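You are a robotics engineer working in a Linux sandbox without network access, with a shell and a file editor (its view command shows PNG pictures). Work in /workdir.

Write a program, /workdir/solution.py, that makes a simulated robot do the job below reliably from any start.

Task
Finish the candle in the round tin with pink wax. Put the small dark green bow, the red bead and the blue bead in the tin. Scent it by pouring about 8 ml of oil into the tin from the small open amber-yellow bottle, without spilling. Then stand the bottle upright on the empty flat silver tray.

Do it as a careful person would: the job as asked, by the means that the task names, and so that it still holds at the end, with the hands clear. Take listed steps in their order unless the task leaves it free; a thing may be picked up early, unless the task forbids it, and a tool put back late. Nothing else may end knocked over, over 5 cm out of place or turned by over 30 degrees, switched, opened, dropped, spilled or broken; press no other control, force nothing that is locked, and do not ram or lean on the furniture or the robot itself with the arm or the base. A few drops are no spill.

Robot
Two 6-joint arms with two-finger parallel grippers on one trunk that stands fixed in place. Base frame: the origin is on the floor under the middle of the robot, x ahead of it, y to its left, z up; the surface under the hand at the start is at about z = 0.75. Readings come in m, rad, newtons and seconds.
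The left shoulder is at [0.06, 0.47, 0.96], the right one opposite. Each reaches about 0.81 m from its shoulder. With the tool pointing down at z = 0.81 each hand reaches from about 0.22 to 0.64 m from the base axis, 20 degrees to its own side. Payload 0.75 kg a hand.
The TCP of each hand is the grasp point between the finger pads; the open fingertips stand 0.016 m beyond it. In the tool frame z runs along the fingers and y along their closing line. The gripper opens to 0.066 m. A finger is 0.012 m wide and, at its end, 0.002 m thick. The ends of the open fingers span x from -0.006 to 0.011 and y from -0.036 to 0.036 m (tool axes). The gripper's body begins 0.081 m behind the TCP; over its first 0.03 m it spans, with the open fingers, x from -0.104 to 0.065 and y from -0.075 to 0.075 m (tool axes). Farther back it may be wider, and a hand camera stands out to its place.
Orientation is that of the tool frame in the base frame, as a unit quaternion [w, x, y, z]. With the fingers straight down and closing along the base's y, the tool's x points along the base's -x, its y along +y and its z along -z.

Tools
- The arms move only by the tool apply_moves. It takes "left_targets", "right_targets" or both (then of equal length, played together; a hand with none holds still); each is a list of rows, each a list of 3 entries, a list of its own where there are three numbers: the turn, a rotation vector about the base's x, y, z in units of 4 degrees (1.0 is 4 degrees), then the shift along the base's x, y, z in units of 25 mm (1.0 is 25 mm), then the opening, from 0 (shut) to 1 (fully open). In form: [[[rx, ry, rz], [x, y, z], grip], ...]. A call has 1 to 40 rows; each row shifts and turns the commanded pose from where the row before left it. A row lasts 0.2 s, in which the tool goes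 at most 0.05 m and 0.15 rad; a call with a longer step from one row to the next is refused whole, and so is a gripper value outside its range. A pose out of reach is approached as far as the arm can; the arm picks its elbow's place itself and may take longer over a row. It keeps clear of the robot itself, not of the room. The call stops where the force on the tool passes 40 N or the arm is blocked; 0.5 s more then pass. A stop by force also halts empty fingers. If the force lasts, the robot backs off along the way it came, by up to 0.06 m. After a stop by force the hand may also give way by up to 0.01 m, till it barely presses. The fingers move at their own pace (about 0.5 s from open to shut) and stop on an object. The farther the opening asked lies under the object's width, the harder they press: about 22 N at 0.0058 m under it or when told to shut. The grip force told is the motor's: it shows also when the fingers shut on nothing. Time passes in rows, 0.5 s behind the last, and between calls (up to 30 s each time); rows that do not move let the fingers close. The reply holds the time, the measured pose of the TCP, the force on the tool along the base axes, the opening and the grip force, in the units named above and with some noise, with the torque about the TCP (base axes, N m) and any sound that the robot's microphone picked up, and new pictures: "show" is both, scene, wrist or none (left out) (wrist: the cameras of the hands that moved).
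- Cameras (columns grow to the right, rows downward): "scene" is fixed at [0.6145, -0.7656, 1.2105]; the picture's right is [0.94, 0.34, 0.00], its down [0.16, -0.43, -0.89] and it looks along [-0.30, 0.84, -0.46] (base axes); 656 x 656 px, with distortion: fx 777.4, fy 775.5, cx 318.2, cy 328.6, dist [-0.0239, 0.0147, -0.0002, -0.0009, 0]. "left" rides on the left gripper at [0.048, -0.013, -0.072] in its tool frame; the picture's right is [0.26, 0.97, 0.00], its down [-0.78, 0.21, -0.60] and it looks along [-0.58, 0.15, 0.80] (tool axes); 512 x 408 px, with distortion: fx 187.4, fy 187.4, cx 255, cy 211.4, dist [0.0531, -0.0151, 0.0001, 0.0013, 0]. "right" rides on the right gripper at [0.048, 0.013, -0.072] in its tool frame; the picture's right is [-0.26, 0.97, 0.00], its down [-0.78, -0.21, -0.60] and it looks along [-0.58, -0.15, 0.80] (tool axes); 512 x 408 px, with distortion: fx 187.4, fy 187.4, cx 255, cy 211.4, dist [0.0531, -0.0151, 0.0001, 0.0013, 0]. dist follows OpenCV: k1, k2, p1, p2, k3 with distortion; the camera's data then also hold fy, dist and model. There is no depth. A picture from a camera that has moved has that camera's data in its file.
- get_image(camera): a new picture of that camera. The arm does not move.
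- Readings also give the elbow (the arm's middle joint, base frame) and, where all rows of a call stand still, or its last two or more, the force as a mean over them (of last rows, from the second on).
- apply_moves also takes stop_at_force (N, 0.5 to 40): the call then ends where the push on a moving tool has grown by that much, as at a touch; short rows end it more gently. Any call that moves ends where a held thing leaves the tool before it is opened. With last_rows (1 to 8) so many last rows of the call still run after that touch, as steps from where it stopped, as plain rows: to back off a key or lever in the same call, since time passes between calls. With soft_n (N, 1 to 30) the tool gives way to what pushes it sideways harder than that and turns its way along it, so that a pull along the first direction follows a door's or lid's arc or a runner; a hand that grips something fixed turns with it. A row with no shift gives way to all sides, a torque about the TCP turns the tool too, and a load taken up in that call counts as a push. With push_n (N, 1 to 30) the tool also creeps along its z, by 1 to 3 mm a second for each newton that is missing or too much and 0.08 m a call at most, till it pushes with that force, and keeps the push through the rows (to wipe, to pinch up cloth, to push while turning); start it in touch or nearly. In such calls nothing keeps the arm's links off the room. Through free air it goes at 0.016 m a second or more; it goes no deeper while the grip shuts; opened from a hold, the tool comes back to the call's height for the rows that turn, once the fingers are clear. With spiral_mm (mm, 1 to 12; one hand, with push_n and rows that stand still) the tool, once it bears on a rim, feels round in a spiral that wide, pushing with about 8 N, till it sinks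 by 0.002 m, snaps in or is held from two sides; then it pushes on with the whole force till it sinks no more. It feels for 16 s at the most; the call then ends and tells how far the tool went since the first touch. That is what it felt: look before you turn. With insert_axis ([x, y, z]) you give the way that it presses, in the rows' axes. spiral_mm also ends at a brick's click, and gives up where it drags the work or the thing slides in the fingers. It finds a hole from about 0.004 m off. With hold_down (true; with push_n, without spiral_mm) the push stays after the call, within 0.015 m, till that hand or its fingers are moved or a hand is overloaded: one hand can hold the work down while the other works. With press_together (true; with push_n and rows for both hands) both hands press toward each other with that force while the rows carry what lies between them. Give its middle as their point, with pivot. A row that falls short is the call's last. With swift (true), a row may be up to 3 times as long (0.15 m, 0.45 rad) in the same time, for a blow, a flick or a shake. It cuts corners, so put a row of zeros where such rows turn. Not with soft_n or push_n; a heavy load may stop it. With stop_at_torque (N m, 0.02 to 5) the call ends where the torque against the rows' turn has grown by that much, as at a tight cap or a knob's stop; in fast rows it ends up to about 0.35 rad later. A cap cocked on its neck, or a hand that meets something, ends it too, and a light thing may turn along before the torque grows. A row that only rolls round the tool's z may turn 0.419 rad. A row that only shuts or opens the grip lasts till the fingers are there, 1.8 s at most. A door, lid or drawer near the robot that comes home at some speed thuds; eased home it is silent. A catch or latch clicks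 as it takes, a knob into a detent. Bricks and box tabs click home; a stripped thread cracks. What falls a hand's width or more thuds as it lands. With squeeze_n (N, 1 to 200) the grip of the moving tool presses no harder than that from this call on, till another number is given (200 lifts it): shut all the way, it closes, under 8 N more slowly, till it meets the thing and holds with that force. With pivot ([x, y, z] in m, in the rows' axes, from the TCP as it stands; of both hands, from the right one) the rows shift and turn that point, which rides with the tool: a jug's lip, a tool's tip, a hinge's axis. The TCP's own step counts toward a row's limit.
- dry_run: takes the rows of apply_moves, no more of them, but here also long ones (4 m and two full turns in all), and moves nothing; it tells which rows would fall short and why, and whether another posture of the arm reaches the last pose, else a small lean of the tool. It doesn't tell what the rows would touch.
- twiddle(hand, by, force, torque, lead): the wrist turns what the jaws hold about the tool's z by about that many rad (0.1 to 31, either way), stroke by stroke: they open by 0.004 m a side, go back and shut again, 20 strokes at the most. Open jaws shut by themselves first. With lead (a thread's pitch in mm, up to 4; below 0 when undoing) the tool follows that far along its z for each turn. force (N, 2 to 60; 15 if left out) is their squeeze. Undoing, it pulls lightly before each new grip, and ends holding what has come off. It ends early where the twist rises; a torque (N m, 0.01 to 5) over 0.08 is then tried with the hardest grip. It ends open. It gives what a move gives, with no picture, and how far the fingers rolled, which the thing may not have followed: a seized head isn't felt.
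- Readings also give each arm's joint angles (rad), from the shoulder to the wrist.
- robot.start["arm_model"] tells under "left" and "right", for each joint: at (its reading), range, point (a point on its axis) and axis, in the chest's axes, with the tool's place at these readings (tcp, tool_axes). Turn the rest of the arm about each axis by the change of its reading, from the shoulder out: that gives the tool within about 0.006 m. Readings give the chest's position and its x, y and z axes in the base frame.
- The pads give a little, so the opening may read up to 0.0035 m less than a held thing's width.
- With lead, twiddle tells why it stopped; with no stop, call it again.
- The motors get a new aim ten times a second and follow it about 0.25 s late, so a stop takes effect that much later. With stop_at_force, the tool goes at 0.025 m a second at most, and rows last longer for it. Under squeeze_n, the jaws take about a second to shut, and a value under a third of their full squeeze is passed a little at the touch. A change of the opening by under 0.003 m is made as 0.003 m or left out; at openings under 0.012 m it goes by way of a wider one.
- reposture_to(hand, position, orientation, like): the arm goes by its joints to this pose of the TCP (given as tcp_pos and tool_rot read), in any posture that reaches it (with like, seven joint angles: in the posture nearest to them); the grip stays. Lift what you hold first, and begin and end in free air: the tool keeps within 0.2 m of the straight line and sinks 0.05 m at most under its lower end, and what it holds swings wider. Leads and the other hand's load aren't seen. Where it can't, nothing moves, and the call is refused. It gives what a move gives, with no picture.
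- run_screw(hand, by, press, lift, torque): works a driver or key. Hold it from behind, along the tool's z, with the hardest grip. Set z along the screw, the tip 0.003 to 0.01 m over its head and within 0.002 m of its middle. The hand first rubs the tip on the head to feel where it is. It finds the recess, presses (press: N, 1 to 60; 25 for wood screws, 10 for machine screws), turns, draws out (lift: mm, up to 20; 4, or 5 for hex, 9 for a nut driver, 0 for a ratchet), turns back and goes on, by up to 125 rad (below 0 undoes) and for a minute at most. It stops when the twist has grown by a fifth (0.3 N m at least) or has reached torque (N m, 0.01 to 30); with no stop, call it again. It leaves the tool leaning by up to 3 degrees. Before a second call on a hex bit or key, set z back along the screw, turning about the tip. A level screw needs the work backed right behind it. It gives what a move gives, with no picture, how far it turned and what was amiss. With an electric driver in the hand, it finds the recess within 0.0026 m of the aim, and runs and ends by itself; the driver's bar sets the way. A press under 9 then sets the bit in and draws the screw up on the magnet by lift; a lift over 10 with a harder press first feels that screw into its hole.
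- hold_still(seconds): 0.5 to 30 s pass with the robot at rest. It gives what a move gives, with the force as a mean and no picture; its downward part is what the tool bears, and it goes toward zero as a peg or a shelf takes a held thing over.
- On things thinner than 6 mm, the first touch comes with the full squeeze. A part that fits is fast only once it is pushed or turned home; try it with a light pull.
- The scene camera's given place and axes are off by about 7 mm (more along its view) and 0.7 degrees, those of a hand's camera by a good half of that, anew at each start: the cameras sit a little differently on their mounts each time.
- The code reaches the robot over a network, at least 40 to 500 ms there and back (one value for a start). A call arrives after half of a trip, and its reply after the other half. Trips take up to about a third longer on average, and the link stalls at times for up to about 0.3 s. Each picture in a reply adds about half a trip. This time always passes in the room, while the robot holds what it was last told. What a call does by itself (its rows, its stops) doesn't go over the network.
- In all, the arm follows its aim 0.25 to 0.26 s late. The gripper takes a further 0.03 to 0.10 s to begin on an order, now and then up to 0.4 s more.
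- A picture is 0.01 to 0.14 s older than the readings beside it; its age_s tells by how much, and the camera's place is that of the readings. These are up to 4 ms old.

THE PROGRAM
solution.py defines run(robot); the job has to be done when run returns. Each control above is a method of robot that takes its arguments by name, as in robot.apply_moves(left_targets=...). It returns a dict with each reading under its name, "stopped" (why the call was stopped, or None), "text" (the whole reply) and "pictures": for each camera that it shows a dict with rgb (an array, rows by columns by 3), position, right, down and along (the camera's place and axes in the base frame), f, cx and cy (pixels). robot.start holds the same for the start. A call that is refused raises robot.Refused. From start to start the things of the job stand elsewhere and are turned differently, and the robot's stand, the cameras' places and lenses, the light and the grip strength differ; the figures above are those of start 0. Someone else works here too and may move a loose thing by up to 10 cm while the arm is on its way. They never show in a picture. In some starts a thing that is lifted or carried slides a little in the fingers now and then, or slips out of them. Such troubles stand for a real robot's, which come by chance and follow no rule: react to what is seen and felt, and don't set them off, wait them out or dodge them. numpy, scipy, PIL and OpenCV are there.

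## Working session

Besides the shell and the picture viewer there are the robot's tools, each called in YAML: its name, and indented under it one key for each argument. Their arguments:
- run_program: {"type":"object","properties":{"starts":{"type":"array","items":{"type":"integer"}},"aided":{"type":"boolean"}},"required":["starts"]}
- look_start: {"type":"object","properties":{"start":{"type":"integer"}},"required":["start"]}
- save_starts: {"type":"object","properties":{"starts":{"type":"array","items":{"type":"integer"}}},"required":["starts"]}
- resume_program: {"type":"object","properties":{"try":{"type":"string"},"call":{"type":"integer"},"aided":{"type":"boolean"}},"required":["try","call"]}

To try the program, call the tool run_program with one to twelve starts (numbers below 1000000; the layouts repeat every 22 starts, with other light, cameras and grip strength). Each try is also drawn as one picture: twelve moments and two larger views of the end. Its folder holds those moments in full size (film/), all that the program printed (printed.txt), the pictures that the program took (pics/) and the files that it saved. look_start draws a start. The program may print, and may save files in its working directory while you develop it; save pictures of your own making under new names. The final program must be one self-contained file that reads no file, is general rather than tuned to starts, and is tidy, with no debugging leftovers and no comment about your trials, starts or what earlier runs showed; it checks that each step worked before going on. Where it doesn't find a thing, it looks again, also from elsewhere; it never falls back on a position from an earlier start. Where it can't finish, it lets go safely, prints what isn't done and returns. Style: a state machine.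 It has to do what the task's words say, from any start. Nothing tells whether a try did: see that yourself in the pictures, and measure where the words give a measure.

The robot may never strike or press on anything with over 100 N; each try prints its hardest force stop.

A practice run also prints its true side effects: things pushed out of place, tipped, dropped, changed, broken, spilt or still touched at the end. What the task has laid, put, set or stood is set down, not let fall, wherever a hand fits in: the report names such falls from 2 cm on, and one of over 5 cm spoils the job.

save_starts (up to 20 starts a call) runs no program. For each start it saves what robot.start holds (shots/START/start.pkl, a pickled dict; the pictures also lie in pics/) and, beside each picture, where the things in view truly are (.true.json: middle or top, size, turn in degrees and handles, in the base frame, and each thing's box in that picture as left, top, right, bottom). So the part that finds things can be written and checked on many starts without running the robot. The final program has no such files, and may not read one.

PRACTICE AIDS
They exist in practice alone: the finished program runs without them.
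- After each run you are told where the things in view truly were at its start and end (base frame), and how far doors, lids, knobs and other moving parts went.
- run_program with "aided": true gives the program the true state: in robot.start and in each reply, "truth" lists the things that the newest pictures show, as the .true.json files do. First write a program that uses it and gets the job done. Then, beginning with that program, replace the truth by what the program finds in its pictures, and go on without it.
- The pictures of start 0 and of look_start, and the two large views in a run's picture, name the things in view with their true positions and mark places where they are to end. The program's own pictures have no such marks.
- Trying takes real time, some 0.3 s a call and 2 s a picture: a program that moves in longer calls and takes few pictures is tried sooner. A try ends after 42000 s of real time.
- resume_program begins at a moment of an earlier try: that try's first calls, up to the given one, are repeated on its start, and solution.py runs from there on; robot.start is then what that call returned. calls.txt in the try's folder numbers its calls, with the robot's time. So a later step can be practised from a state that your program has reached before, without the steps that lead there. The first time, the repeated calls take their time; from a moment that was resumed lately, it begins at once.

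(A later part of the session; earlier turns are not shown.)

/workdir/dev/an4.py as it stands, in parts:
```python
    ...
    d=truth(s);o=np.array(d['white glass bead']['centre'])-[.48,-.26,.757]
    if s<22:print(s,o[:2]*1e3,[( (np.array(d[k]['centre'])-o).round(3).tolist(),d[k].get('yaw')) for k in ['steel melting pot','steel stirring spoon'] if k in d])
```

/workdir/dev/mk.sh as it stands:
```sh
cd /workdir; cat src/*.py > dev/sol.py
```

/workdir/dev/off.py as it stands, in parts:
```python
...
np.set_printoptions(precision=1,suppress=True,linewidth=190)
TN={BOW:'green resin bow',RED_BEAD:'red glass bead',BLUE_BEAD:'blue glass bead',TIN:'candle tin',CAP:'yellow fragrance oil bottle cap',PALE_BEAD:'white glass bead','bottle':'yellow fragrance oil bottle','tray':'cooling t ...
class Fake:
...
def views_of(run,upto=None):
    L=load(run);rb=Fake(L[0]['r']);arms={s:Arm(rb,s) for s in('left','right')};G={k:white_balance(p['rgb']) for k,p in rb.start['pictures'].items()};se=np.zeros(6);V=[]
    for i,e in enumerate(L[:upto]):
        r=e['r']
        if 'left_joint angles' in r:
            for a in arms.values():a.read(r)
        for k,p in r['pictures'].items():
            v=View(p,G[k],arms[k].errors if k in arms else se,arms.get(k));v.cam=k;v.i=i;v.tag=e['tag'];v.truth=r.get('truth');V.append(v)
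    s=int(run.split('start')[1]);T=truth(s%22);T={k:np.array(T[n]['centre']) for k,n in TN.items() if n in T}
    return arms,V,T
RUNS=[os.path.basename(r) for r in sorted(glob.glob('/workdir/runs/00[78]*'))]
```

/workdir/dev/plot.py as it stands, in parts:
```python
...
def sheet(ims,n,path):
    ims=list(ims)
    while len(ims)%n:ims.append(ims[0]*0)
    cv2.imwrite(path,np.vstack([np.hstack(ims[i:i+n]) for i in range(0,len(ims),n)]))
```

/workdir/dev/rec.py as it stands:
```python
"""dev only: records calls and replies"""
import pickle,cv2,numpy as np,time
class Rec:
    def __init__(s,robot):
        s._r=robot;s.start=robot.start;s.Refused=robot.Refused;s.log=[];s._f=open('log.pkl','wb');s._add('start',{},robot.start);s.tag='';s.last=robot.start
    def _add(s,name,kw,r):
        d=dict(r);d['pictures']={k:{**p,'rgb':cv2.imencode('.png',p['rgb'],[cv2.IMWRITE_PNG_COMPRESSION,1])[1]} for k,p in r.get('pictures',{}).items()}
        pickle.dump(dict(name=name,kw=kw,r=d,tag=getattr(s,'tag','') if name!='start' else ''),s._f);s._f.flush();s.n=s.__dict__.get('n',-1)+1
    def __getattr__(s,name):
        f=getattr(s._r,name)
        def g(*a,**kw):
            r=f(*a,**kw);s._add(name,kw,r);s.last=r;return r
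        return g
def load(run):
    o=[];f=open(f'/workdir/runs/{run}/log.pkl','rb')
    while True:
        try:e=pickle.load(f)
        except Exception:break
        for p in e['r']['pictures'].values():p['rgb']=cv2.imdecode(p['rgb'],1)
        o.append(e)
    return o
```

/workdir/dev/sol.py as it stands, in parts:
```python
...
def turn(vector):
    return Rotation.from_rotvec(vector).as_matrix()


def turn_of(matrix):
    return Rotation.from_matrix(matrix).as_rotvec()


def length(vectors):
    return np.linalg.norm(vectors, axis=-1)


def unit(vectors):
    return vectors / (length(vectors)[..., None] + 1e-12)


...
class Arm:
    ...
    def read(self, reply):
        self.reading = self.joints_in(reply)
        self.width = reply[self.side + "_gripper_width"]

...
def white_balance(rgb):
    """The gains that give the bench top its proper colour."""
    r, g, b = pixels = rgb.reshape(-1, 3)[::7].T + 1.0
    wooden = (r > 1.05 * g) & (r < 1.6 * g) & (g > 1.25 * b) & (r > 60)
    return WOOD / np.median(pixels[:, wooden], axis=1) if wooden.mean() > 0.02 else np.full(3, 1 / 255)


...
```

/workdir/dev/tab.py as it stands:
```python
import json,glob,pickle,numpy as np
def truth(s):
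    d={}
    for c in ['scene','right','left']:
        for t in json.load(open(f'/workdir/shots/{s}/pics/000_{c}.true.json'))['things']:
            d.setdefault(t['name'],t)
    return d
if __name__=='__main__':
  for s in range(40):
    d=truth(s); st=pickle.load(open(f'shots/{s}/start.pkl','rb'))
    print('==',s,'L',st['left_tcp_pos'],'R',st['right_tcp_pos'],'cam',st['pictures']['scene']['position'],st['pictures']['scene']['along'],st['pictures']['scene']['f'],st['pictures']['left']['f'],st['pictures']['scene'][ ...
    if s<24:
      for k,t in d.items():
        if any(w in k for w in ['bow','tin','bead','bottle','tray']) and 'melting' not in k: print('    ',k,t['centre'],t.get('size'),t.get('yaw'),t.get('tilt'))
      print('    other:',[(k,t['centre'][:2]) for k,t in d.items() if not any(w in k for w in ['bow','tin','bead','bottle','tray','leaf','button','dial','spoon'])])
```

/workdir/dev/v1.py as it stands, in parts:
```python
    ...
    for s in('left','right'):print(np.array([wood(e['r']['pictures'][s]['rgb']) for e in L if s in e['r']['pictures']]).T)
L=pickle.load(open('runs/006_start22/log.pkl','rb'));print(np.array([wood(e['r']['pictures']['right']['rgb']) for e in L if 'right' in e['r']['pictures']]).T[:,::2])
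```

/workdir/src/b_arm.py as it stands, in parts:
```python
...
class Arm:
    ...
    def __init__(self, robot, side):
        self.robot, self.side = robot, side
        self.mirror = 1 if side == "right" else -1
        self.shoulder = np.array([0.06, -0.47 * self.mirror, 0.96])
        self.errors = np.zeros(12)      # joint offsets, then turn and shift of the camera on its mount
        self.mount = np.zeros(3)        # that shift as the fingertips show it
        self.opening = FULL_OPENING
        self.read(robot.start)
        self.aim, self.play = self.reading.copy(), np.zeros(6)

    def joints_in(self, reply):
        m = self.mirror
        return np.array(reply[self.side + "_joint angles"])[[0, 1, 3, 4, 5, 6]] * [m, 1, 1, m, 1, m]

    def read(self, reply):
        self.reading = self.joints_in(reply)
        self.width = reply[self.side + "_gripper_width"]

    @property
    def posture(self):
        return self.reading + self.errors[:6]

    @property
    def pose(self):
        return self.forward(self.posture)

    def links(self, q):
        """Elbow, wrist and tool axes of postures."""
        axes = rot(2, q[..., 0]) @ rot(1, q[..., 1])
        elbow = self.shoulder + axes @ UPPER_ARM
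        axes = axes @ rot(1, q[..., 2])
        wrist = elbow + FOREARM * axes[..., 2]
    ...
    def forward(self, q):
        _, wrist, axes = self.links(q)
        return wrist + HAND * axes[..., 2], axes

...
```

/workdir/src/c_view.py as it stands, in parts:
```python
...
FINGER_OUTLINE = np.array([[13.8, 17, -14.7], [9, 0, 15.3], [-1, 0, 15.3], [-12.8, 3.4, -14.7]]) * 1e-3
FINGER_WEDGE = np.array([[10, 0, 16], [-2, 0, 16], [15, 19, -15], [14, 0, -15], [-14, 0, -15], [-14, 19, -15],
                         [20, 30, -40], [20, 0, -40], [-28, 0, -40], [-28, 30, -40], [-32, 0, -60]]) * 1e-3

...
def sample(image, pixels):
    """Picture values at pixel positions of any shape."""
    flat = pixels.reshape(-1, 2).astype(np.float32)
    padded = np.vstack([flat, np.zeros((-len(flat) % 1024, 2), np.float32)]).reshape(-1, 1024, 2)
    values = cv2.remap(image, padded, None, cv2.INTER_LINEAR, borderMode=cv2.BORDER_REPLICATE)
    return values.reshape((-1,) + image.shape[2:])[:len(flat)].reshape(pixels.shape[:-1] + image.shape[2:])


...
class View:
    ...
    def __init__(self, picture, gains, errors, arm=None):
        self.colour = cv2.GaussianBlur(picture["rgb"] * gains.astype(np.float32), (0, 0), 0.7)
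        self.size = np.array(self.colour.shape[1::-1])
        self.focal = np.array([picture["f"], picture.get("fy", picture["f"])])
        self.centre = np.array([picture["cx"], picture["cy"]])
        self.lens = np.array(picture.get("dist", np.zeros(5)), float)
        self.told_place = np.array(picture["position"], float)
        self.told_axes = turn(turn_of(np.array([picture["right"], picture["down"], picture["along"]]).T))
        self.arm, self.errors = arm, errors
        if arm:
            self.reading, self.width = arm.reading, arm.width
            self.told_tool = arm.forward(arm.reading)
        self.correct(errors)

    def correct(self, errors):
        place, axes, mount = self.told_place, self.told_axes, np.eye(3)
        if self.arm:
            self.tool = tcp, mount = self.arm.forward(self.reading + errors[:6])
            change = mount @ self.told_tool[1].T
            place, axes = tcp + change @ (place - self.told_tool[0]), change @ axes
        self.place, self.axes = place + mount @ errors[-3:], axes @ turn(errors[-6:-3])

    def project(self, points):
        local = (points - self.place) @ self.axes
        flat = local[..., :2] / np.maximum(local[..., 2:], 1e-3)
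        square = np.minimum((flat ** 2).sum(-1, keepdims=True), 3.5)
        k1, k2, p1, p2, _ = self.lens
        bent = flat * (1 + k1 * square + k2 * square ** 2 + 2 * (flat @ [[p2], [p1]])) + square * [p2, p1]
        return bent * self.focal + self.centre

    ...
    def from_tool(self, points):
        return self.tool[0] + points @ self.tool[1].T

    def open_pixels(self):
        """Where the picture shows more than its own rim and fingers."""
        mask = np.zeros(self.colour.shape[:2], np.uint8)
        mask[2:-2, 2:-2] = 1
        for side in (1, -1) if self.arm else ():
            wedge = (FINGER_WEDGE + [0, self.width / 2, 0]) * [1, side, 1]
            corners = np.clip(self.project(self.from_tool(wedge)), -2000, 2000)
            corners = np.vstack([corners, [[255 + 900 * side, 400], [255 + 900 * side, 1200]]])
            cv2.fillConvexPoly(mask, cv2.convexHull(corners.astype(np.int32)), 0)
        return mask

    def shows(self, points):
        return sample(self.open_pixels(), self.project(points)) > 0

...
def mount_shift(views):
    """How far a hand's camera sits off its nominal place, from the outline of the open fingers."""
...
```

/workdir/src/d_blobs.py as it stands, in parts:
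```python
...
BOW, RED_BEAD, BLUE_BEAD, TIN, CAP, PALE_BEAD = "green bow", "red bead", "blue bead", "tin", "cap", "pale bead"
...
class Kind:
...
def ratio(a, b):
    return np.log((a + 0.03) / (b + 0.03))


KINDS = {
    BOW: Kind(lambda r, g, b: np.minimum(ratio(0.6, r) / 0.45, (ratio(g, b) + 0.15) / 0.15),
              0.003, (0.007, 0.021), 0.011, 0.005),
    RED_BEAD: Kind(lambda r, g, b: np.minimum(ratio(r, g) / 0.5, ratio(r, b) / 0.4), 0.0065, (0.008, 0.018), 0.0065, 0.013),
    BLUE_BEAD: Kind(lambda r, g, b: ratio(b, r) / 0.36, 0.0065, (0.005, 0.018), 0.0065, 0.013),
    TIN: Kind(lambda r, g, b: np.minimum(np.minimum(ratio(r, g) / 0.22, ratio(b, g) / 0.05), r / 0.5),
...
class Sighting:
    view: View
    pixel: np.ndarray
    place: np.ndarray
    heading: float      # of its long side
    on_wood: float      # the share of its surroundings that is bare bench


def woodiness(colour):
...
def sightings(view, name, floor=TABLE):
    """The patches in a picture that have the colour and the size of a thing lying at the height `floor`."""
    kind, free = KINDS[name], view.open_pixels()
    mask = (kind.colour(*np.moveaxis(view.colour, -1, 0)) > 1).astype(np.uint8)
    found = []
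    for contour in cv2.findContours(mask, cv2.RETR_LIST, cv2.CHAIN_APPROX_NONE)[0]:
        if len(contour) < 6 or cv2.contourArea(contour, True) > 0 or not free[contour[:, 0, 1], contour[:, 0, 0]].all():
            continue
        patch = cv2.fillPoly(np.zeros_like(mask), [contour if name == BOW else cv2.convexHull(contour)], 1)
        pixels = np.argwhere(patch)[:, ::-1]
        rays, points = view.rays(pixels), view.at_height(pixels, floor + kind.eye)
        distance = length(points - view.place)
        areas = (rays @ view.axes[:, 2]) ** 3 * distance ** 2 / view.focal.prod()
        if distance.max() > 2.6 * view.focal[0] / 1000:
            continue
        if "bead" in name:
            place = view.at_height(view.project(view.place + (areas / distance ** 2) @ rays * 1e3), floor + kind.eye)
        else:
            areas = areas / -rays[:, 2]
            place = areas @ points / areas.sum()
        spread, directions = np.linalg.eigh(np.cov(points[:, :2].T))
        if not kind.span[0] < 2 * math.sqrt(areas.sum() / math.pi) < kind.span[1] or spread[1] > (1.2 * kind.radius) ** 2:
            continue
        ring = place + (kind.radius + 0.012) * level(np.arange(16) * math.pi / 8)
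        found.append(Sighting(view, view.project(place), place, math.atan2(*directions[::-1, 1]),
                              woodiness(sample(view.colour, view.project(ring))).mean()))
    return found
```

View /workdir/viz/a.png

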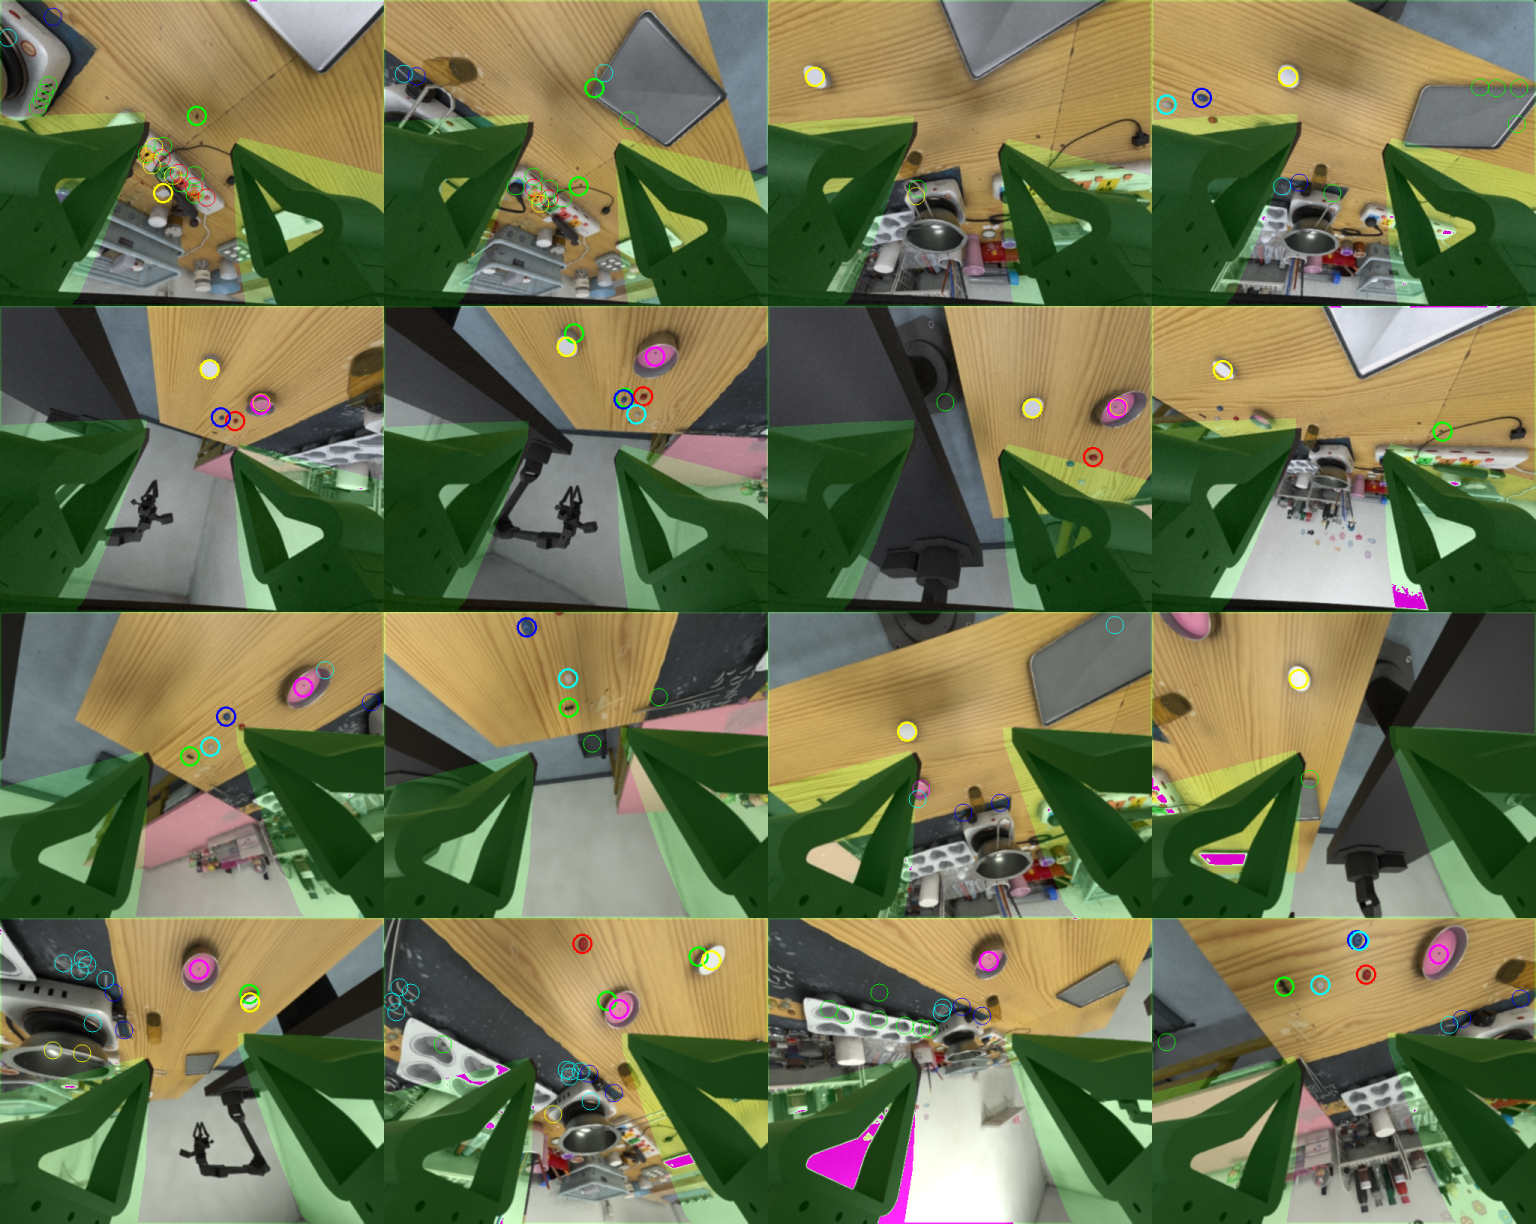

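```bash
cd /workdir; python - <<'E'
import re
s=open('src/d_blobs.py').read()
s=s.replace("BLUE_BEAD: Kind(lambda r, g, b: ratio(b, r) / 0.36, 0.0065, (0.005, 0.018), 0.0065, 0.013),",
"BLUE_BEAD: Kind(lambda r, g, b: np.minimum(ratio(b, r) / 0.3, ratio(b, g) / 0.19), 0.0065, (0.006, 0.018), 0.0065, 0.013),")
s=s.replace("    on_wood: float      # the share of its surroundings that is bare bench\n","    on_wood: float      # the share of its surroundings that is bare bench\n    strength: float     # how well its colour matches\n")
s=s.replace("    mask = (kind.colour(*np.moveaxis(view.colour, -1, 0)) > 1).astype(np.uint8)\n","    match = kind.colour(*np.moveaxis(view.colour, -1, 0))\n    mask = (match > 1).astype(np.uint8)\n")
s=s.replace("view.project(ring))).mean()))","view.project(ring))).mean(),\n                              np.percentile(match[patch > 0], 75)))")
open('src/d_blobs.py','w').write(s)
s=open('src/c_view.py').read()
s=s.replace("""        mask = np.zeros(self.colour.shape[:2], np.uint8)
        mask[2:-2, 2:-2] = 1
""","""        mask = np.ones(self.colour.shape[:2], np.uint8)
""").replace("        return mask\n","        return cv2.erode(mask, np.ones((5, 5), np.uint8), borderValue=0)\n")
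s=s.replace("""FINGER_WEDGE = np.array([[10, 0, 16], [-2, 0, 16], [15, 19, -15], [14, 0, -15], [-14, 0, -15], [-14, 19, -15],
                         [20, 30, -40], [20, 0, -40], [-28, 0, -40], [-28, 30, -40], [-32, 0, -60]]) * 1e-3""",
"""FINGER_WEDGE = np.array([[9, 0, 15.5], [-1, 0, 15.5], [14, 17, -15], [-14, 2, -15], [18, 0, -40], [18, 28, -40],
                         [-25, 2, -40], [-30, 2, -60]]) * 1e-3""")
open('src/c_view.py','w').write(s)
E
cat > src/e_calib.py <<'E'
def agreed(seen, within):
    """Groups of sightings, one a view, that agree on a place; the best supported comes first."""
    groups, seen = [], list(seen)
    while seen:
        places = np.array([s.place for s in seen])
        near = length(places[:, None] - places) < within
        middle = np.median(places[near[near.sum(1).argmax()]], axis=0)
        gaps = length(places - middle)
        order = [i for i in np.argsort(-gaps) if gaps[i] <= max(within, gaps.min())]
        groups.append(list({id(seen[i].view): seen[i] for i in order}.values()))
        seen = [s for i, s in enumerate(seen) if i not in order]
    return groups


def calibrate(views, tracks):
    """Fit the arms' and cameras' errors so that all sightings in a track meet in one place."""
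    owners = list({id(v.errors): v for v in views}.values())
    first = dict(zip([id(v.errors) for v in owners], np.cumsum([0] + [len(v.errors) for v in owners])))
    expected = np.concatenate([np.r_[np.zeros(9), v.arm.mount] if v.arm else np.zeros(6) for v in owners])
    spread = np.concatenate([[0.04] * 3 + [0.06] * 3 + [0.006] * 3 + [0.0008] * 3 if v.arm
                             else [0.007] * 3 + [0.006] * 3 for v in owners])
    places = np.array([np.median([s.place for s in track], axis=0) for track in tracks])
    marks = [[(i, s.pixel) for i, track in enumerate(tracks) for s in track if s.view is view] for view in views]

    def misfit(values):
        places[:, :2] = values[len(spread):].reshape(-1, 2)
        gaps = []
        for view, mark in zip(views, marks):
            if mark:
                view.correct(values[first[id(view.errors)]:][:len(view.errors)])
                gap = (view.project(places[[i for i, _ in mark]]) - [pixel for _, pixel in mark])
                gaps.append(gap / (0.6 if view.arm else 1.0))
        gaps = np.vstack(gaps)
        gaps = gaps / (1 + (gaps ** 2).sum(1, keepdims=True) / 2) ** 0.3
        return np.r_[gaps.ravel(), (values[:len(spread)] - expected) / spread]

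    start = np.r_[np.concatenate([v.errors for v in owners]), places[:, :2].ravel()]
    values = least_squares(misfit, start, x_scale=0.01, max_nfev=25, ftol=1e-4).x
    for view in owners:
        view.errors[:] = values[first[id(view.errors)]:][:len(view.errors)]
    for view in views:
        view.correct(view.errors)


E
sh dev/mk.sh
cat >> dev/off.py <<'E'
def calib(arms,V):
    for s,a in arms.items():a.mount=a.errors[9:]=mount_shift([v for v in V if v.arm is a])
    for v in V:v.correct(v.errors)
    for names,within in(([RED_BEAD,BLUE_BEAD,TIN,CAP],.05),(list(KINDS),.008)):
        tr=[]
        for n in names:
            G=agreed([s for v in V for s in sightings(v,n) if .15<s.place[0]<.72 and abs(s.place[1])<.45 and s.on_wood>.6],within)
            if G and len(G[0])>2:tr.append(G[0])
        calibrate(V,tr)
    return tr
E
cat > dev/t2.py <<'E'
from off import *
C={}
for run in RUNS:
    arms,V,T=views_of(run);t=time.time();tr=calib(arms,V);t=time.time()-t;o=[]
    C[run]=[arms['left'].errors.copy(),arms['right'].errors.copy(),V[0].errors.copy() if V[0].cam=='scene' else [v for v in V if v.cam=='scene'][0].errors.copy()]
    for n in KINDS:
        G=agreed([s for v in V for s in sightings(v,n) if .15<s.place[0]<.72 and abs(s.place[1])<.45],.005);P=np.array([s.place for s in G[0]])
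        sc=lambda g:'%d:%.1f:%.1f'%(len(g),np.mean([s.strength for s in g]),np.mean([s.on_wood for s in g]))
        o.append('%s %s sd%.1f %s/%s'%(n[:3],(np.median(P,0)-T[n])[:2]*1e3,P[:,:2].std(0).mean()*1e3,sc(G[0]),sc(G[1]) if len(G)>1 else ''))
    print(run,round(t),C[run][0][:6]*1e3,C[run][1][:6]*1e3,'\n  ',' | '.join(o))
pickle.dump(C,open('dev/cal.pkl','wb'))
E
python dev/t2.py
```

```text
007_start0 4 [  5.6  -0.9   7.4 -25.  -23.5 -23.8] [-32.1  -1.3  -3.   77.1  15.3  46.4] 
   gre [-0.4 -0.1] sd0.6 10:2.2:1.0/3:1.0:0.0 | red [ 1.2 -0.6] sd0.5 12:2.0:1.0/1:1.3:0.1 | blu [-0.9 -1.5] sd0.5 7:1.8:1.0/4:1.2:0.3 | tin [-0.7 -1.9] sd1.0 8:1.6:0.9/ | cap [ 0.9 -0.7] sd0.5 13:1.5:1.0/2:1.2:0.0 | pal [-1.  -1.1] sd0.9 8:1.3:1.0/3:1.1:0.0
008_start12 4 [ -2.4  12.3 -13.   16.7 -59.3  37.9] [-13.6   6.1  -8.7  16.1 -53.9 -22.4] 
   gre [13.1 -3.8] sd0.3 6:2.2:1.0/2:1.2:0.8 | red [15.  -1.2] sd0.4 10:2.0:1.0/1:1.3:0.1 | blu [15.2 -1.9] sd0.7 13:1.9:1.0/2:1.1:0.1 | tin [15.3 -3.7] sd1.1 9:1.6:0.7/ | cap [15.5 -1.6] sd0.6 15:1.6:1.0/3:1.1:0.5 | pal [15.  -3.3] sd0.9 9:1.4:1.0/6:1.3:0.2
008_start13 3 [ 16.9  -0.4  -4.7 -20.8  18.  -15.8] [-21.6  -6.2  -4.9  81.9 -15.4 -40. ] 
   gre [6.1 3.9] sd0.5 6:2.3:1.0/3:1.3:0.8 | red [5.2 4.1] sd0.6 9:2.0:1.0/1:1.3:0.1 | blu [5. 4.] sd0.5 9:1.8:1.0/2:1.1:0.3 | tin [4.5 3.4] sd0.9 10:1.6:0.9/ | cap [4.  3.5] sd0.5 14:1.5:1.0/2:1.0:0.4 | pal [5.6 3.8] sd1.1 8:1.3:1.0/4:1.1:0.0
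008_start15 4 [  1.4  28.1 -20.2  37.6  55.   15.1] [ 25.6  -1.9   0.8 -20.1 -19.   -0.6] 
   gre [ 0.7 11. ] sd0.2 5:2.3:1.0/2:1.3:0.7 | red [-4.   6.1] sd0.8 14:1.9:1.0/ | blu [-1.6 10.3] sd0.6 8:1.8:1.0/2:1.1:0.2 | tin [-3.2  7.6] sd1.2 10:1.6:0.9/ | cap [-4.6  6.9] sd0.7 11:1.5:1.0/2:1.4:0.3 | pal [-0.1  8.6] sd0.7 6:1.4:1.0/3:1.1:0.0
008_start16 5 [  6.6  -3.6  -1.2 -47.3  -3.9  48.9] [-29.6  -0.4   0.6  49.8  39.3  41.3] 
   gre [-4.  -3.7] sd0.6 13:2.0:1.0/3:1.2:0.6 | red [-4.7 -3.9] sd0.3 11:1.8:1.0/1:1.3:0.0 | blu [-3.2 -6.1] sd1.3 12:1.9:0.3/5:1.1:0.2 | tin [-3.1 -3.1] sd1.1 10:1.7:0.9/ | cap [-2.3 -2.5] sd0.8 11:1.5:1.0/2:1.6:0.4 | pal [-5.2 -4. ] sd0.6 10:1.4:1.0/6:1.1:0.0
008_start20 2 [-14.8   7.9  -2.8  33.8 -10.   20.3] [ 13.3  -2.9   0.5 -44.1  13.   20. ] 
   gre [-3.  -2.5] sd0.9 5:1.9:1.0/1:1.1:0.1 | red [-2.6 -1.8] sd0.4 9:1.8:1.0/ | blu [-2.8 -2.7] sd0.3 3:1.9:1.0/2:1.1:0.3 | tin [-2.  -1.9] sd0.6 5:1.6:0.9/ | cap [-1.7 -1.2] sd0.5 10:1.5:1.0/1:1.1:0.6 | pal [-2.5 -2.3] sd0.6 4:1.3:1.0/3:1.1:0.0
008_start26 3 [ 11.5  13.4 -15.3  18.7  57.4  68.3] [ 22.1   3.5  -6.2 -49.2  -4.3 -63.5] 
   gre [0.3 3.7] sd0.5 10:2.1:1.0/2:1.2:1.0 | red [0.5 1.2] sd0.4 9:2.0:1.0/1:1.2:0.1 | blu [1.6 1.9] sd0.8 5:1.9:1.0/2:1.2:0.2 | tin [-0.8  2.7] sd0.7 7:1.6:0.8/ | cap [-0.4  2.3] sd0.9 11:1.5:1.0/1:1.1:0.0 | pal [176.8 229.5] sd2.0 6:1.1:0.0/5:1.3:1.0
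008_start28 3 [ 24.8  -6.2   7.4 -36.4   5.6  23.8] [ -6.1   6.5 -18.1  34.5  -7.6  -4.8] 
   gre [5.9 1.8] sd0.3 9:2.0:1.0/4:1.3:0.9 | red [5.9 1.7] sd0.6 7:1.8:1.0/1:1.2:0.1 | blu [5.2 3.9] sd0.6 8:1.9:1.0/6:1.2:0.3 | tin [5.1 3.8] sd1.1 12:1.6:0.9/ | cap [3.7 2.2] sd0.5 8:1.5:1.0/4:1.1:0.5 | pal [6.7 2.9] sd0.7 8:1.4:1.0/4:1.1:0.0
008_start3 5 [-26.1   6.6  -9.   60.4 -22.6  24.4] [ 17.2   2.1  -3.2 -64.8  19.3 -29.3] 
   gre [ 0.3 -3.2] sd0.6 12:1.9:1.0/3:1.1:0.4 | red [-0.5  0.1] sd0.6 10:1.9:1.0/2:1.4:0.2 | blu [-0.2 -2.3] sd0.4 6:1.7:0.9/3:1.1:0.2 | tin [-0.  -1.6] sd1.0 10:1.7:0.9/ | cap [ 0.2 -0.4] sd0.5 15:1.6:1.0/2:1.5:0.0 | pal [-1.  -1.8] sd0.7 10:1.4:1.0/6:1.2:0.1
008_start31 4 [  7.2   2.6  -4.2 -37.2 -46.8  -8.5] [ -3.1   0.8  -0.3 -24.9 -16.3  39.8] 
   gre [ 7.  -5.1] sd0.4 13:2.1:1.0/3:1.4:0.8 | red [ 5.  -5.5] sd0.3 9:1.8:1.0/1:1.3:0.0 | blu [ 6.1 -6.1] sd0.5 9:1.9:1.0/4:1.2:0.3 | tin [ 5.6 -5.9] sd1.4 11:1.6:0.9/ | cap [ 6.4 -4.1] sd0.9 15:1.5:1.0/2:1.4:0.2 | pal [ 4.3 -6.5] sd0.8 8:1.3:1.0/5:1.2:0.2
008_start33 4 [  3.3   2.1  -6.9  -9.6  -3.2 -19. ] [-15.6  -5.2   3.2  40.6 -13.9  53.9] 
   gre [ 2.5 -0.9] sd0.6 14:2.0:1.0/4:1.2:0.8 | red [2.5 0.2] sd0.3 10:1.9:1.0/1:1.2:0.1 | blu [2.1 0.4] sd0.4 11:1.9:1.0/4:1.1:0.2 | tin [ 1.8 -0.7] sd0.9 9:1.7:0.8/1:1.1:0.1 | cap [ 2.7 -0.1] sd0.7 12:1.6:1.0/3:1.1:0.5 | pal [ 2.2 -0.6] sd0.3 8:1.5:1.0/5:1.0:1.0
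008_start39 3 [-16.1  -1.8   7.2  49.4 -36.6 -27.7] [ -7.2  -1.1  -0.6  23.5 -20.7  38.5] 
   gre [ 4.9 -0.5] sd0.8 7:2.0:1.0/3:1.2:0.8 | red [4.4 0.8] sd0.2 9:1.9:1.0/2:1.2:0.3 | blu [4.8 0.5] sd0.4 7:1.7:1.0/3:1.1:0.4 | tin [ 4.  -0.4] sd1.1 7:1.5:0.7/ | cap [4.6 0.9] sd0.4 13:1.5:1.0/2:1.6:0.0 | pal [4.4 0.1] sd1.0 8:1.3:1.0/4:1.2:0.1
008_start8 3 [-24.8   9.3  -8.7  62.6 -18.1  46.8] [ 13.   -1.3  -0.3 -32.4 -15.9 -25. ] 
   gre [3.4 0.7] sd0.4 5:2.1:1.0/3:1.2:1.0 | red [3.1 0.1] sd0.3 6:2.0:1.0/1:1.2:0.1 | blu [3.  0.4] sd0.9 5:1.8:0.0/3:1.1:0.1 | tin [ 2.2 -1. ] sd0.8 7:1.6:0.8/ | cap [ 3.  -0.4] sd0.7 14:1.5:1.0/2:1.0:0.0 | pal [ 2.8 -0.5] sd1.3 9:1.3:1.0/3:1.2:0.2
```

```bash
cd /workdir; cat > dev/t3.py <<'E'
from off import *
for run in RUNS:
    arms,V,T=views_of(run);tr=calib(arms,V);o=''
    TP=[min(T.values(),key=lambda t:length(t[:2]-track[0].place[:2])) for track in tr]
    for s,a in arms.items():
        M=[(x,np.r_[P[:2],x.place[2]]) for track,P in zip(tr,TP) for x in track if x.view.arm is a];vs=[v for v in V if v.arm is a]
        for mode in(0,1,2):
            sp=np.r_[[.04]*3,[.06]*3,[.006]*3,[.0008]*3,[.01 if mode else 1e-5]*3,[.02 if mode>1 else 1e-5]*2]
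            def res(x):
                for v in vs:
                    v.correct(x[:12]);R=turn([x[15],x[16],0]);v.place=a.shoulder+R@(v.place-a.shoulder)+x[12:15];v.axes=R@v.axes
                g=np.array([m.view.project(P)-m.pixel for m,P in M])/.6;g=g/(1+(g**2).sum(1,keepdims=True)/2)**.3
                return np.r_[g.ravel(),(x-np.r_[np.zeros(9),a.mount,np.zeros(5)])/sp]
            r=least_squares(res,np.r_[a.errors,np.zeros(5)],x_scale=sp);o+=' %.0f'%(2*r.cost)
            if mode:o+=str(r.x[12:15+2*(mode-1)]*1e3)
        o+=' (n=%d) |'%(2*len(M))
    print(run[4:],o)
E
python dev/t3.py
```

```text
start0  30 15[-3.7  1.2  2.4] 13[-4.9 -0.4  5.1 10.2 -5.5] (n=48) | 34 23[ 1.  -3.3 -0.4] 20[ 0.3 -6.6 -4.7 14.9 -5.5] (n=44) |
start12  71 18[-16.8   0.5   3.3] 16[-16.8  -0.2   5.7  10.3   1.2] (n=42) | 108 28[-12.1  -1.2  -4.9] 27[-11.5  -1.   -4.1  -1.4   3.4] (n=54) |
start13  13 10[2.  0.9 3.6] 6[  0.2  -0.7   5.1  12.9 -10.6] (n=38) | 55 15[-7.2 -2.5 -3.8] 14[-8.6 -3.3 -5.8  5.3 -8.7] (n=50) |
start15  110 76[11.8 -6.8 -2.2] 75[ 10.4  -8.   -1.5   5.8 -10.6] (n=26) | 36 18[-4.1  1.7  0.7] 17[-4.3  0.4 -1.5  5.9 -1.9] (n=60) |
start16  31 16[-3.4  0.8  5.8] 14[-5.3 -0.3  6.   6.4 -9.7] (n=50) | 40 16[ 7.5 -2.2 -4. ] 15[ 5.9 -3.1 -6.3  4.4 -7.9] (n=40) |
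start20  11 9[-1.6 -1.4  2.7] 5[-2.9 -2.6  3.2  8.8 -6.5] (n=32) | 13 4[ 3.   1.9 -1.3] 3[ 2.5  1.6 -1.3  3.4 -3.2] (n=28) |
start26  33 29[ 3.3 -1.4  5.6] 25[ 4.1 -2.9  8.7 17.1  6.6] (n=40) | 25 17[-2.6  1.4 -4.5] 16[-3.2  1.2 -4.8  1.2 -4.7] (n=44) |
start28  30 24[ 1.4 -0.7  7.3] 23[ 1.7 -1.   8.2  2.   1.9] (n=54) | 39 19[-8.8  0.4  2.1] 18[-7.1 -1.2  0.4  8.2  4.9] (n=40) |
start3  43 19[-7.3 -5.8  1.4] 16[-7.8 -7.2  3.3 10.9 -1.3] (n=48) | 31 16[ 3.   0.4 -2.9] 16[ 2.6  0.5 -2.9  0.1 -2.4] (n=54) |
start31  72 27[-12.5   0.7   5.1] 26[-11.3   0.8   6.7   5.3   8. ] (n=52) | 31 22[-3.   1.5 -0.7] 21[-3.2  2.7 -0.  -5.4 -1.5] (n=54) |
start33  25 17[-2.8  0.8  0. ] 15[-3.1 -0.1  1.1  6.3 -0.9] (n=56) | 26 18[-1.7 -1.3 -1.2] 15[-2.7 -2.8 -1.9  8.6 -8.1] (n=56) |
start39  15 7[-5.5 -2.5  1.6] 7[-5.1 -2.4  2.   1.2  3.3] (n=28) | 35 13[-4.2 -0.4 -0.1] 12[-4.  -1.5 -1.1  4.7  2.1] (n=44) |
start8  17 11[-5.2 -1.5  2.3] 10[-5.8 -2.4  4.   9.  -2.3] (n=26) | 21 14[-3.2  0.6 -2.3] 14[-2.5  0.1 -2.5  1.2  5.1] (n=34) |
```

```bash
cd /workdir; python - <<'E'
s=open('src/b_arm.py').read()
s=s.replace("""        self.shoulder = np.array([0.06, -0.47 * self.mirror, 0.96])
        self.errors = np.zeros(12)      # joint offsets, then turn and shift of the camera on its mount
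        self.mount = np.zeros(3)        # that shift as the fingertips show it
""","""        self.errors = np.zeros(15)      # joint offsets, shift of the shoulder, turn and shift of the camera
        self.mount = np.zeros(3)        # that last shift as the fingertips show it
""").replace("""    @property
    def posture(self):""","""    @property
    def shoulder(self):
        return np.array([0.06, -0.47 * self.mirror, 0.96]) + self.errors[6:9]

    @property
    def posture(self):""")
open('src/b_arm.py','w').write(s)
s=open('src/c_view.py').read()
a=s.index("        self.told_place = ");b=s.index("    def project(")
s=s[:a]+'''        self.told_place = np.array(picture["position"], float)
        self.told_axes = turn(turn_of(np.array([picture["right"], picture["down"], picture["along"]]).T))
        self.arm, self.errors = arm, errors
        if arm:
            self.reading, self.width = arm.reading, arm.width
            tcp, axes = arm.forward(arm.reading)
            self.told_place = (self.told_place - tcp + errors[6:9]) @ axes
            self.told_axes = axes.T @ self.told_axes
        self.correct()

    def correct(self):
        self.tool = self.arm.forward(self.reading + self.errors[:6]) if self.arm else (np.zeros(3), np.eye(3))
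        self.place = self.from_tool(self.told_place + self.errors[-3:])
        self.axes = self.tool[1] @ self.told_axes @ turn(self.errors[-6:-3])

'''+s[b:]
open('src/c_view.py','w').write(s)
s=open('src/e_calib.py').read()
a=s.index("def calibrate")
s=s[:a]+'''def calibrate(views, tracks):
    """Fit the errors of arms and cameras so that all sightings in a track meet in one place."""
    owners = list({id(view.errors): view for view in views}.values())
    expected = np.concatenate([np.r_[np.zeros(12), v.arm.mount] if v.arm else np.zeros(6) for v in owners])
    spread = np.concatenate([np.repeat([0.02, 0.05, 0.005, 0.006, 0.0008] if v.arm else [0.007, 0.006], 3) for v in owners])
    places = np.array([np.median([s.place for s in track], axis=0) for track in tracks])
    marks = [(view, [(i, s.pixel) for i, track in enumerate(tracks) for s in track if s.view is view]) for view in views]

    def misfit(values):
        *errors, flat = np.split(values, np.cumsum([len(v.errors) for v in owners]))
        places[:, :2] = flat.reshape(-1, 2)
        for owner, error in zip(owners, errors):
            owner.errors[:] = error
        gaps = []
        for view, mark in marks:
            view.correct()
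            gaps += [(view.project(places[i]) - pixel) / (0.5 if view.arm else 1.0) for i, pixel in mark]
        gaps = np.array(gaps) / (1 + length(np.array(gaps))[:, None] ** 2 / 2) ** 0.3
        return np.r_[gaps.ravel(), (np.concatenate(errors) - expected) / spread]

    start = np.concatenate([v.errors for v in owners] + [places[:, :2].ravel()])
    misfit(least_squares(misfit, start, x_scale=0.01, max_nfev=25, ftol=1e-4).x)


'''
open('src/e_calib.py','w').write(s)
s=open('dev/off.py').read()
s=s.replace("a.errors[9:]","a.errors[12:]").replace("v.correct(v.errors)","v.correct()")
s+='''
def cached(run):
    arms,V,T=views_of(run);C=pickle.load(open('/workdir/dev/cal.pkl','rb'))[run]
    arms['left'].errors[:]=C[0];arms['right'].errors[:]=C[1];[v for v in V if v.cam=='scene'][0].errors[:]=C[2]
    for v in V:v.correct()
    P={n:np.median([s.place for s in agreed([s for v in V for s in sightings(v,n) if s.on_wood>.6 and s.place[0]<.7],.005)[0]],0) for n in(RED_BEAD,CAP,TIN)}
    d=np.mean([P[n]-T[n] for n in P],0)*[1,1,0];T={k:t+d for k,t in T.items()};T['off']=T[CAP]*[1,1,0]-[.36,-.04,0]
    return arms,V,T
def u8(c):return (np.clip(c[...,::-1],0,1)*255).astype(np.uint8).copy()
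'''
open('dev/off.py','w').write(s)
s=open('dev/t2.py').read()
s=s.replace("print(run,round(t),C[run][0][:6]*1e3,C[run][1][:6]*1e3,'\\n  ',' | '.join(o))","print(run,round(t),C[run][0][6:9]*1e3,C[run][1][6:9]*1e3,' '.join(x.split(' sd')[0] for x in o[:5]))")
open('dev/t2.py','w').write(s)
E
sh dev/mk.sh; python dev/t2.py
cat > dev/t4.py <<'E'
from off import *
ims=[]
for run in (RUNS[0],RUNS[2],RUNS[4]):
    arms,V,T=cached(run)
    for z in(.755,.878):
        G=np.stack(np.meshgrid(np.arange(.2,.85,.002),np.arange(.5,-.3,-.002),[z]),-1)[:,:,0];St=[];E=[]
        for v in V:
            ok=v.shows(G)&(length(G-v.place)<v.focal[0]*.0026)&(unit(G-v.place)[...,2]<-.3);c=sample(v.colour,v.project(G));St.append(np.where(ok[...,None],c,np.nan))
            L=np.log(c[...,2]+.1);E.append(np.where(cv2.erode(ok.astype(np.uint8),np.ones((5,5)))>0,np.abs(cv2.GaussianBlur(L,(0,0),.7)-cv2.GaussianBlur(L,(0,0),2)),np.nan))
        ims.append(u8(np.nan_to_num(np.nanmedian(St,0))))
    ims.append(u8(np.repeat(np.nan_to_num(np.nanmean(np.minimum(E,.1),0))[...,None]*12,3,-1)))
sheet(ims[0::3]+ims[1::3]+ims[2::3],3,'viz/a.png')
E
python dev/t4.py 2>/dev/null
```

```text
007_start0 4 [-2.3  2.1  2. ] [ 2.7 -2.8 -1.1] gre [1.5 1.8] red [1.3 0.8] blu [1.4 0.4] tin [0.9 0.3] cap [1.2 1.1]
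008_start12 4 [-1.5  0.5  1.6] [-2.5 -1.2 -5.8] gre [10.9 -4.3] red [12.5 -1.6] blu [12.8 -2.5] tin [13.4 -4.3] cap [13.1 -2.1]
008_start13 3 [2.  2.  2.2] [-4.7 -2.2 -2.6] gre [2.5 1.5] red [1.8 1.4] blu [1.9 1.4] tin [1.9 1. ] cap [1.5 1.4]
008_start15 5 [ 6.9 -3.3 -2. ] [-1.7  3.3 -2.2] gre [3.  5.8] red [0.5 3.8] blu [2.  4.9] tin [0.8 4. ] cap [0.4 4.5]
008_start16 6 [-3.3  2.4  4.6] [ 3.  -1.1 -3.3] gre [-3.3 -0.9] red [-3.6 -0.4] blu [-2.2 -0.6] tin [-2.7 -0. ] cap [-2.8  0.2]
008_start20 3 [ 0.6 -0.3  2. ] [-0.8  1.1 -1.5] gre [-3.3 -2.8] red [-2.8 -1.8] blu [-3.1 -2.8] tin [-1.9 -2.2] cap [-1.5 -1.5]
008_start26 3 [ 1.9 -1.2  3.8] [-1.6  1.5 -3.1] gre [0.5 2.3] red [0.5 0.4] blu [0.8 1. ] tin [-0.1  0.9] cap [0.1 0.9]
008_start28 4 [2.2 0.7 2.7] [-3.  -0.1  1.1] gre [4.4 0.7] red [4.3 1.4] blu [4.3 2.5] tin [3.9 2.9] cap [3.1 1.6]
008_start3 5 [-3.1 -2.2  0.5] [ 1.8  3.6 -4.1] gre [ 1.4 -0.7] red [1.4 2.1] blu [1.1 0.1] tin [1.1 1.3] cap [1.6 1.9]
008_start31 5 [-1.7  2.3  3.3] [ 4.   3.  -1.1] gre [ 9.2 -0.5] red [ 7.7 -0.1] blu [ 8.1 -0.5] tin [ 7.7 -0.9] cap [8.2 0.4]
008_start33 5 [-3.5  2.2  0.3] [ 0.6 -0.2 -0.5] gre [0.9 1.5] red [0.8 2.2] blu [0.9 3. ] tin [0.1 2.9] cap [0.8 2.6]
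008_start39 4 [-2.1 -2.4  1.2] [-0.9 -0.7  0.1] gre [ 3.7 -1.2] red [ 3.2 -0.1] blu [ 3.4 -0.1] tin [ 2.3 -1.1] cap [ 3.3 -0.3]
008_start8 4 [-1.8  0.5  2.3] [-0.1  3.2 -1.6] gre [3.1 3.7] red [3.1 2.8] blu [3.1 3.6] tin [2.2 2.1] cap [2.9 2. ]
```

```bash
cd /workdir; ls -la src viz/a.png dev/cal.pkl
```

```text
-rw-r--r-- 1 agent agent    5267 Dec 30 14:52 dev/cal.pkl
-rw-r--r-- 1 agent agent 2174798 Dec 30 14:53 viz/a.png

src:
total 36
drwxr-xr-x 2 agent agent 4096 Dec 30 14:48 .
drwxr-xr-x 9 agent agent 4096 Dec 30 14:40 ..
-rw-r--r-- 1 agent agent 1567 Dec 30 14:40 a_head.py
-rw-r--r-- 1 agent agent 6412 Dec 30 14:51 b_arm.py
-rw-r--r-- 1 agent agent 6404 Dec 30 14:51 c_view.py
-rw-r--r-- 1 agent agent 3641 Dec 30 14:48 d_blobs.py
-rw-r--r-- 1 agent agent 2039 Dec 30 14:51 e_calib.py
```

View /workdir/viz/a.png

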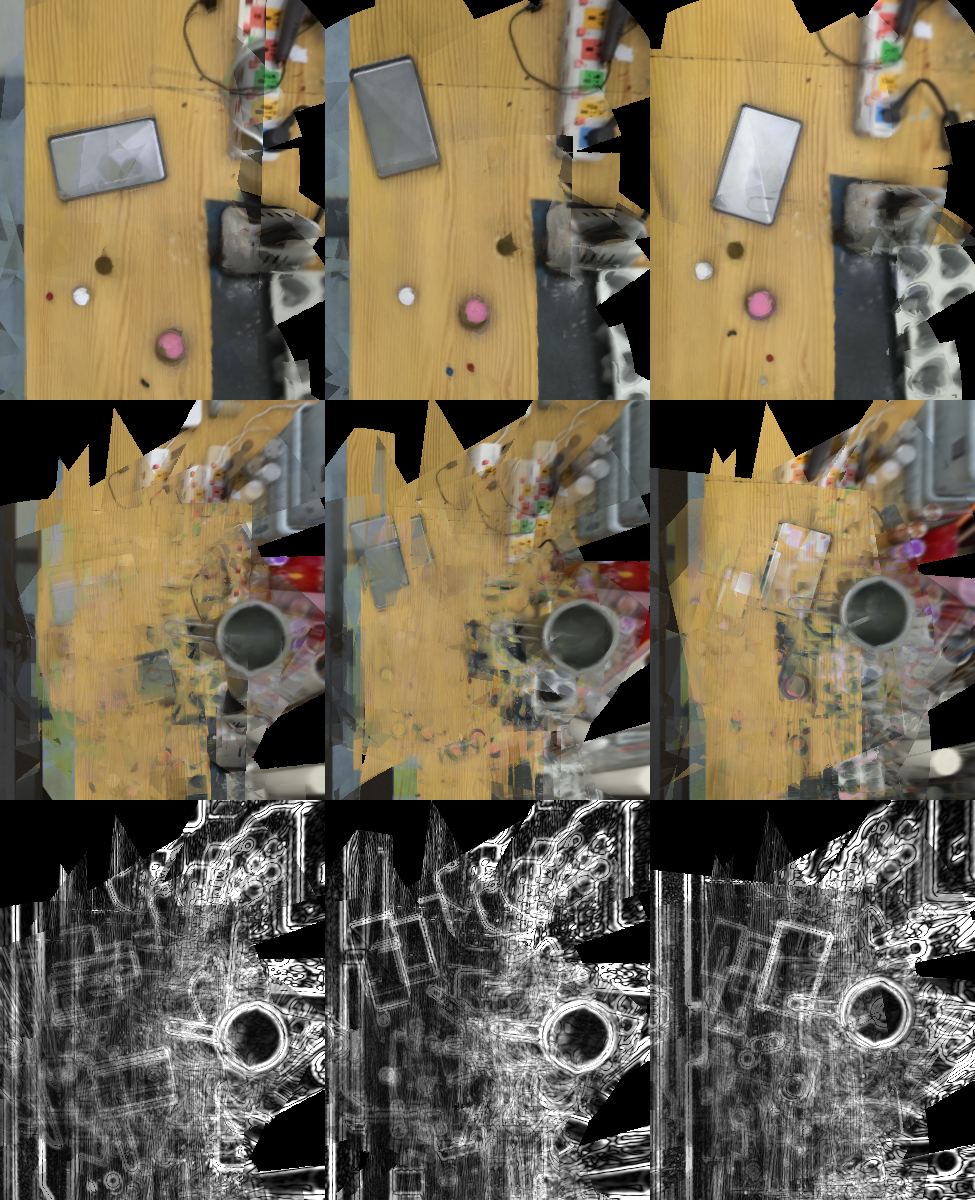

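```bash
cd /workdir; cat > dev/t5.py <<'E'
from off import *
L=pickle.load(open('runs/006_start22/log.pkl','rb'));P=[(i,l) for i,l in enumerate(L) if 'right' in l['r']['pictures']];print([(i,l['tag']) for i,l in P])
G=white_balance(pickle.load(open('shots/22/start.pkl','rb'))['pictures']['right']['rgb'])
ims=[]
for k in(1,2,3,4,5,-5):
    c=P[k][1]['r']['pictures']['right']['rgb']*G;c=c[110:330,130:380]
    ims.append(cv2.resize(u8(c*1.2),None,fx=2,fy=2,interpolation=cv2.INTER_CUBIC))
for k in(3,5,-5):
    c=cv2.GaussianBlur(P[k][1]['r']['pictures']['right']['rgb']*G,(0,0),.7)[110:330,130:380];y=ratio(c[...,1],c[...,2]);ims.append(cv2.resize(u8(np.repeat(y[...,None]*.7+.2,3,-1)),None,fx=2,fy=2,interpolation=cv2.INTER_CUBIC))
sheet(ims,3,'viz/a.png')
T=truth(0);print(T['steel melting pot'],T['hot plate'],T['steel stirring spoon'],T['yellow fragrance oil bottle'],T['cooling tray'],T['candle tin'])
E
python dev/t5.py
```

```text
[(3, ''), (8, ''), (11, ''), (12, ''), (13, ''), (14, ''), (18, 'roll30'), (28, 'roll60'), (33, 'roll75'), (34, ''), (35, 'roll85'), (36, ''), (37, 'roll90'), (38, ''), (39, 'roll94'), (40, ''), (41, 'roll98'), (42, ''), (43, 'roll102'), (44, ''), (45, 'roll106'), (46, ''), (47, 'roll110'), (48, ''), (49, 'roll114'), (50, ''), (51, 'roll118'), (52, ''), (53, 'roll122'), (54, ''), (55, 'roll126'), (56, ''), (57, ''), (59, ''), (63, ''), (64, '')]
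{'name': 'steel melting pot', 'centre': [0.669, 0.029, 0.85], 'size': [0.148, 0.287, 0.06], 'yaw': -97.0, 'tilt': 0, 'foot_top_z': [0.82, 0.88], 'handles': [[0.579, 0.04, 0.875]], 'box': [490, 267, 658, 365]} {'name': 'hot plate', 'centre': [0.71, 0.016, 0.785], 'size': [0.14, 0.148, 0.07], 'yaw': -91.0, 'tilt': 0, 'foot_top_z': [0.75, 0.82], 'box': [573, 331, 658, 439]} {'name': 'steel stirring spoon', 'centre': [0.678, 0.011, 0.858], 'size': [0.135, 0.028, 0.015], 'yaw': 28.0, 'tilt': 27, 'foot_top_z': [0.819, 0.896], 'box': [584, 289, 651, 325]} {'name': 'yellow fragrance oil bottle', 'centre': [0.405, -0.031, 0.783], 'size': [0.035, 0.035, 0.067], 'yaw': -56.0, 'tilt': 0, 'foot_top_z': [0.75, 0.817], 'box': [347, 326, 379, 391]} {'name': 'cooling tray', 'centre': [0.412, 0.181, 0.756], 'size': [0.13, 0.22, 0.012], 'yaw': 102.0, 'tilt': 0, 'foot_top_z': [0.75, 0.762], 'box': [327, 278, 497, 334]} {'name': 'candle tin', 'centre': [0.537, -0.193, 0.763], 'size': [0.058, 0.056, 0.026], 'yaw': 66.0, 'tilt': 0, 'foot_top_z': [0.75, 0.776], 'box': [418, 453, 485, 511]}
```

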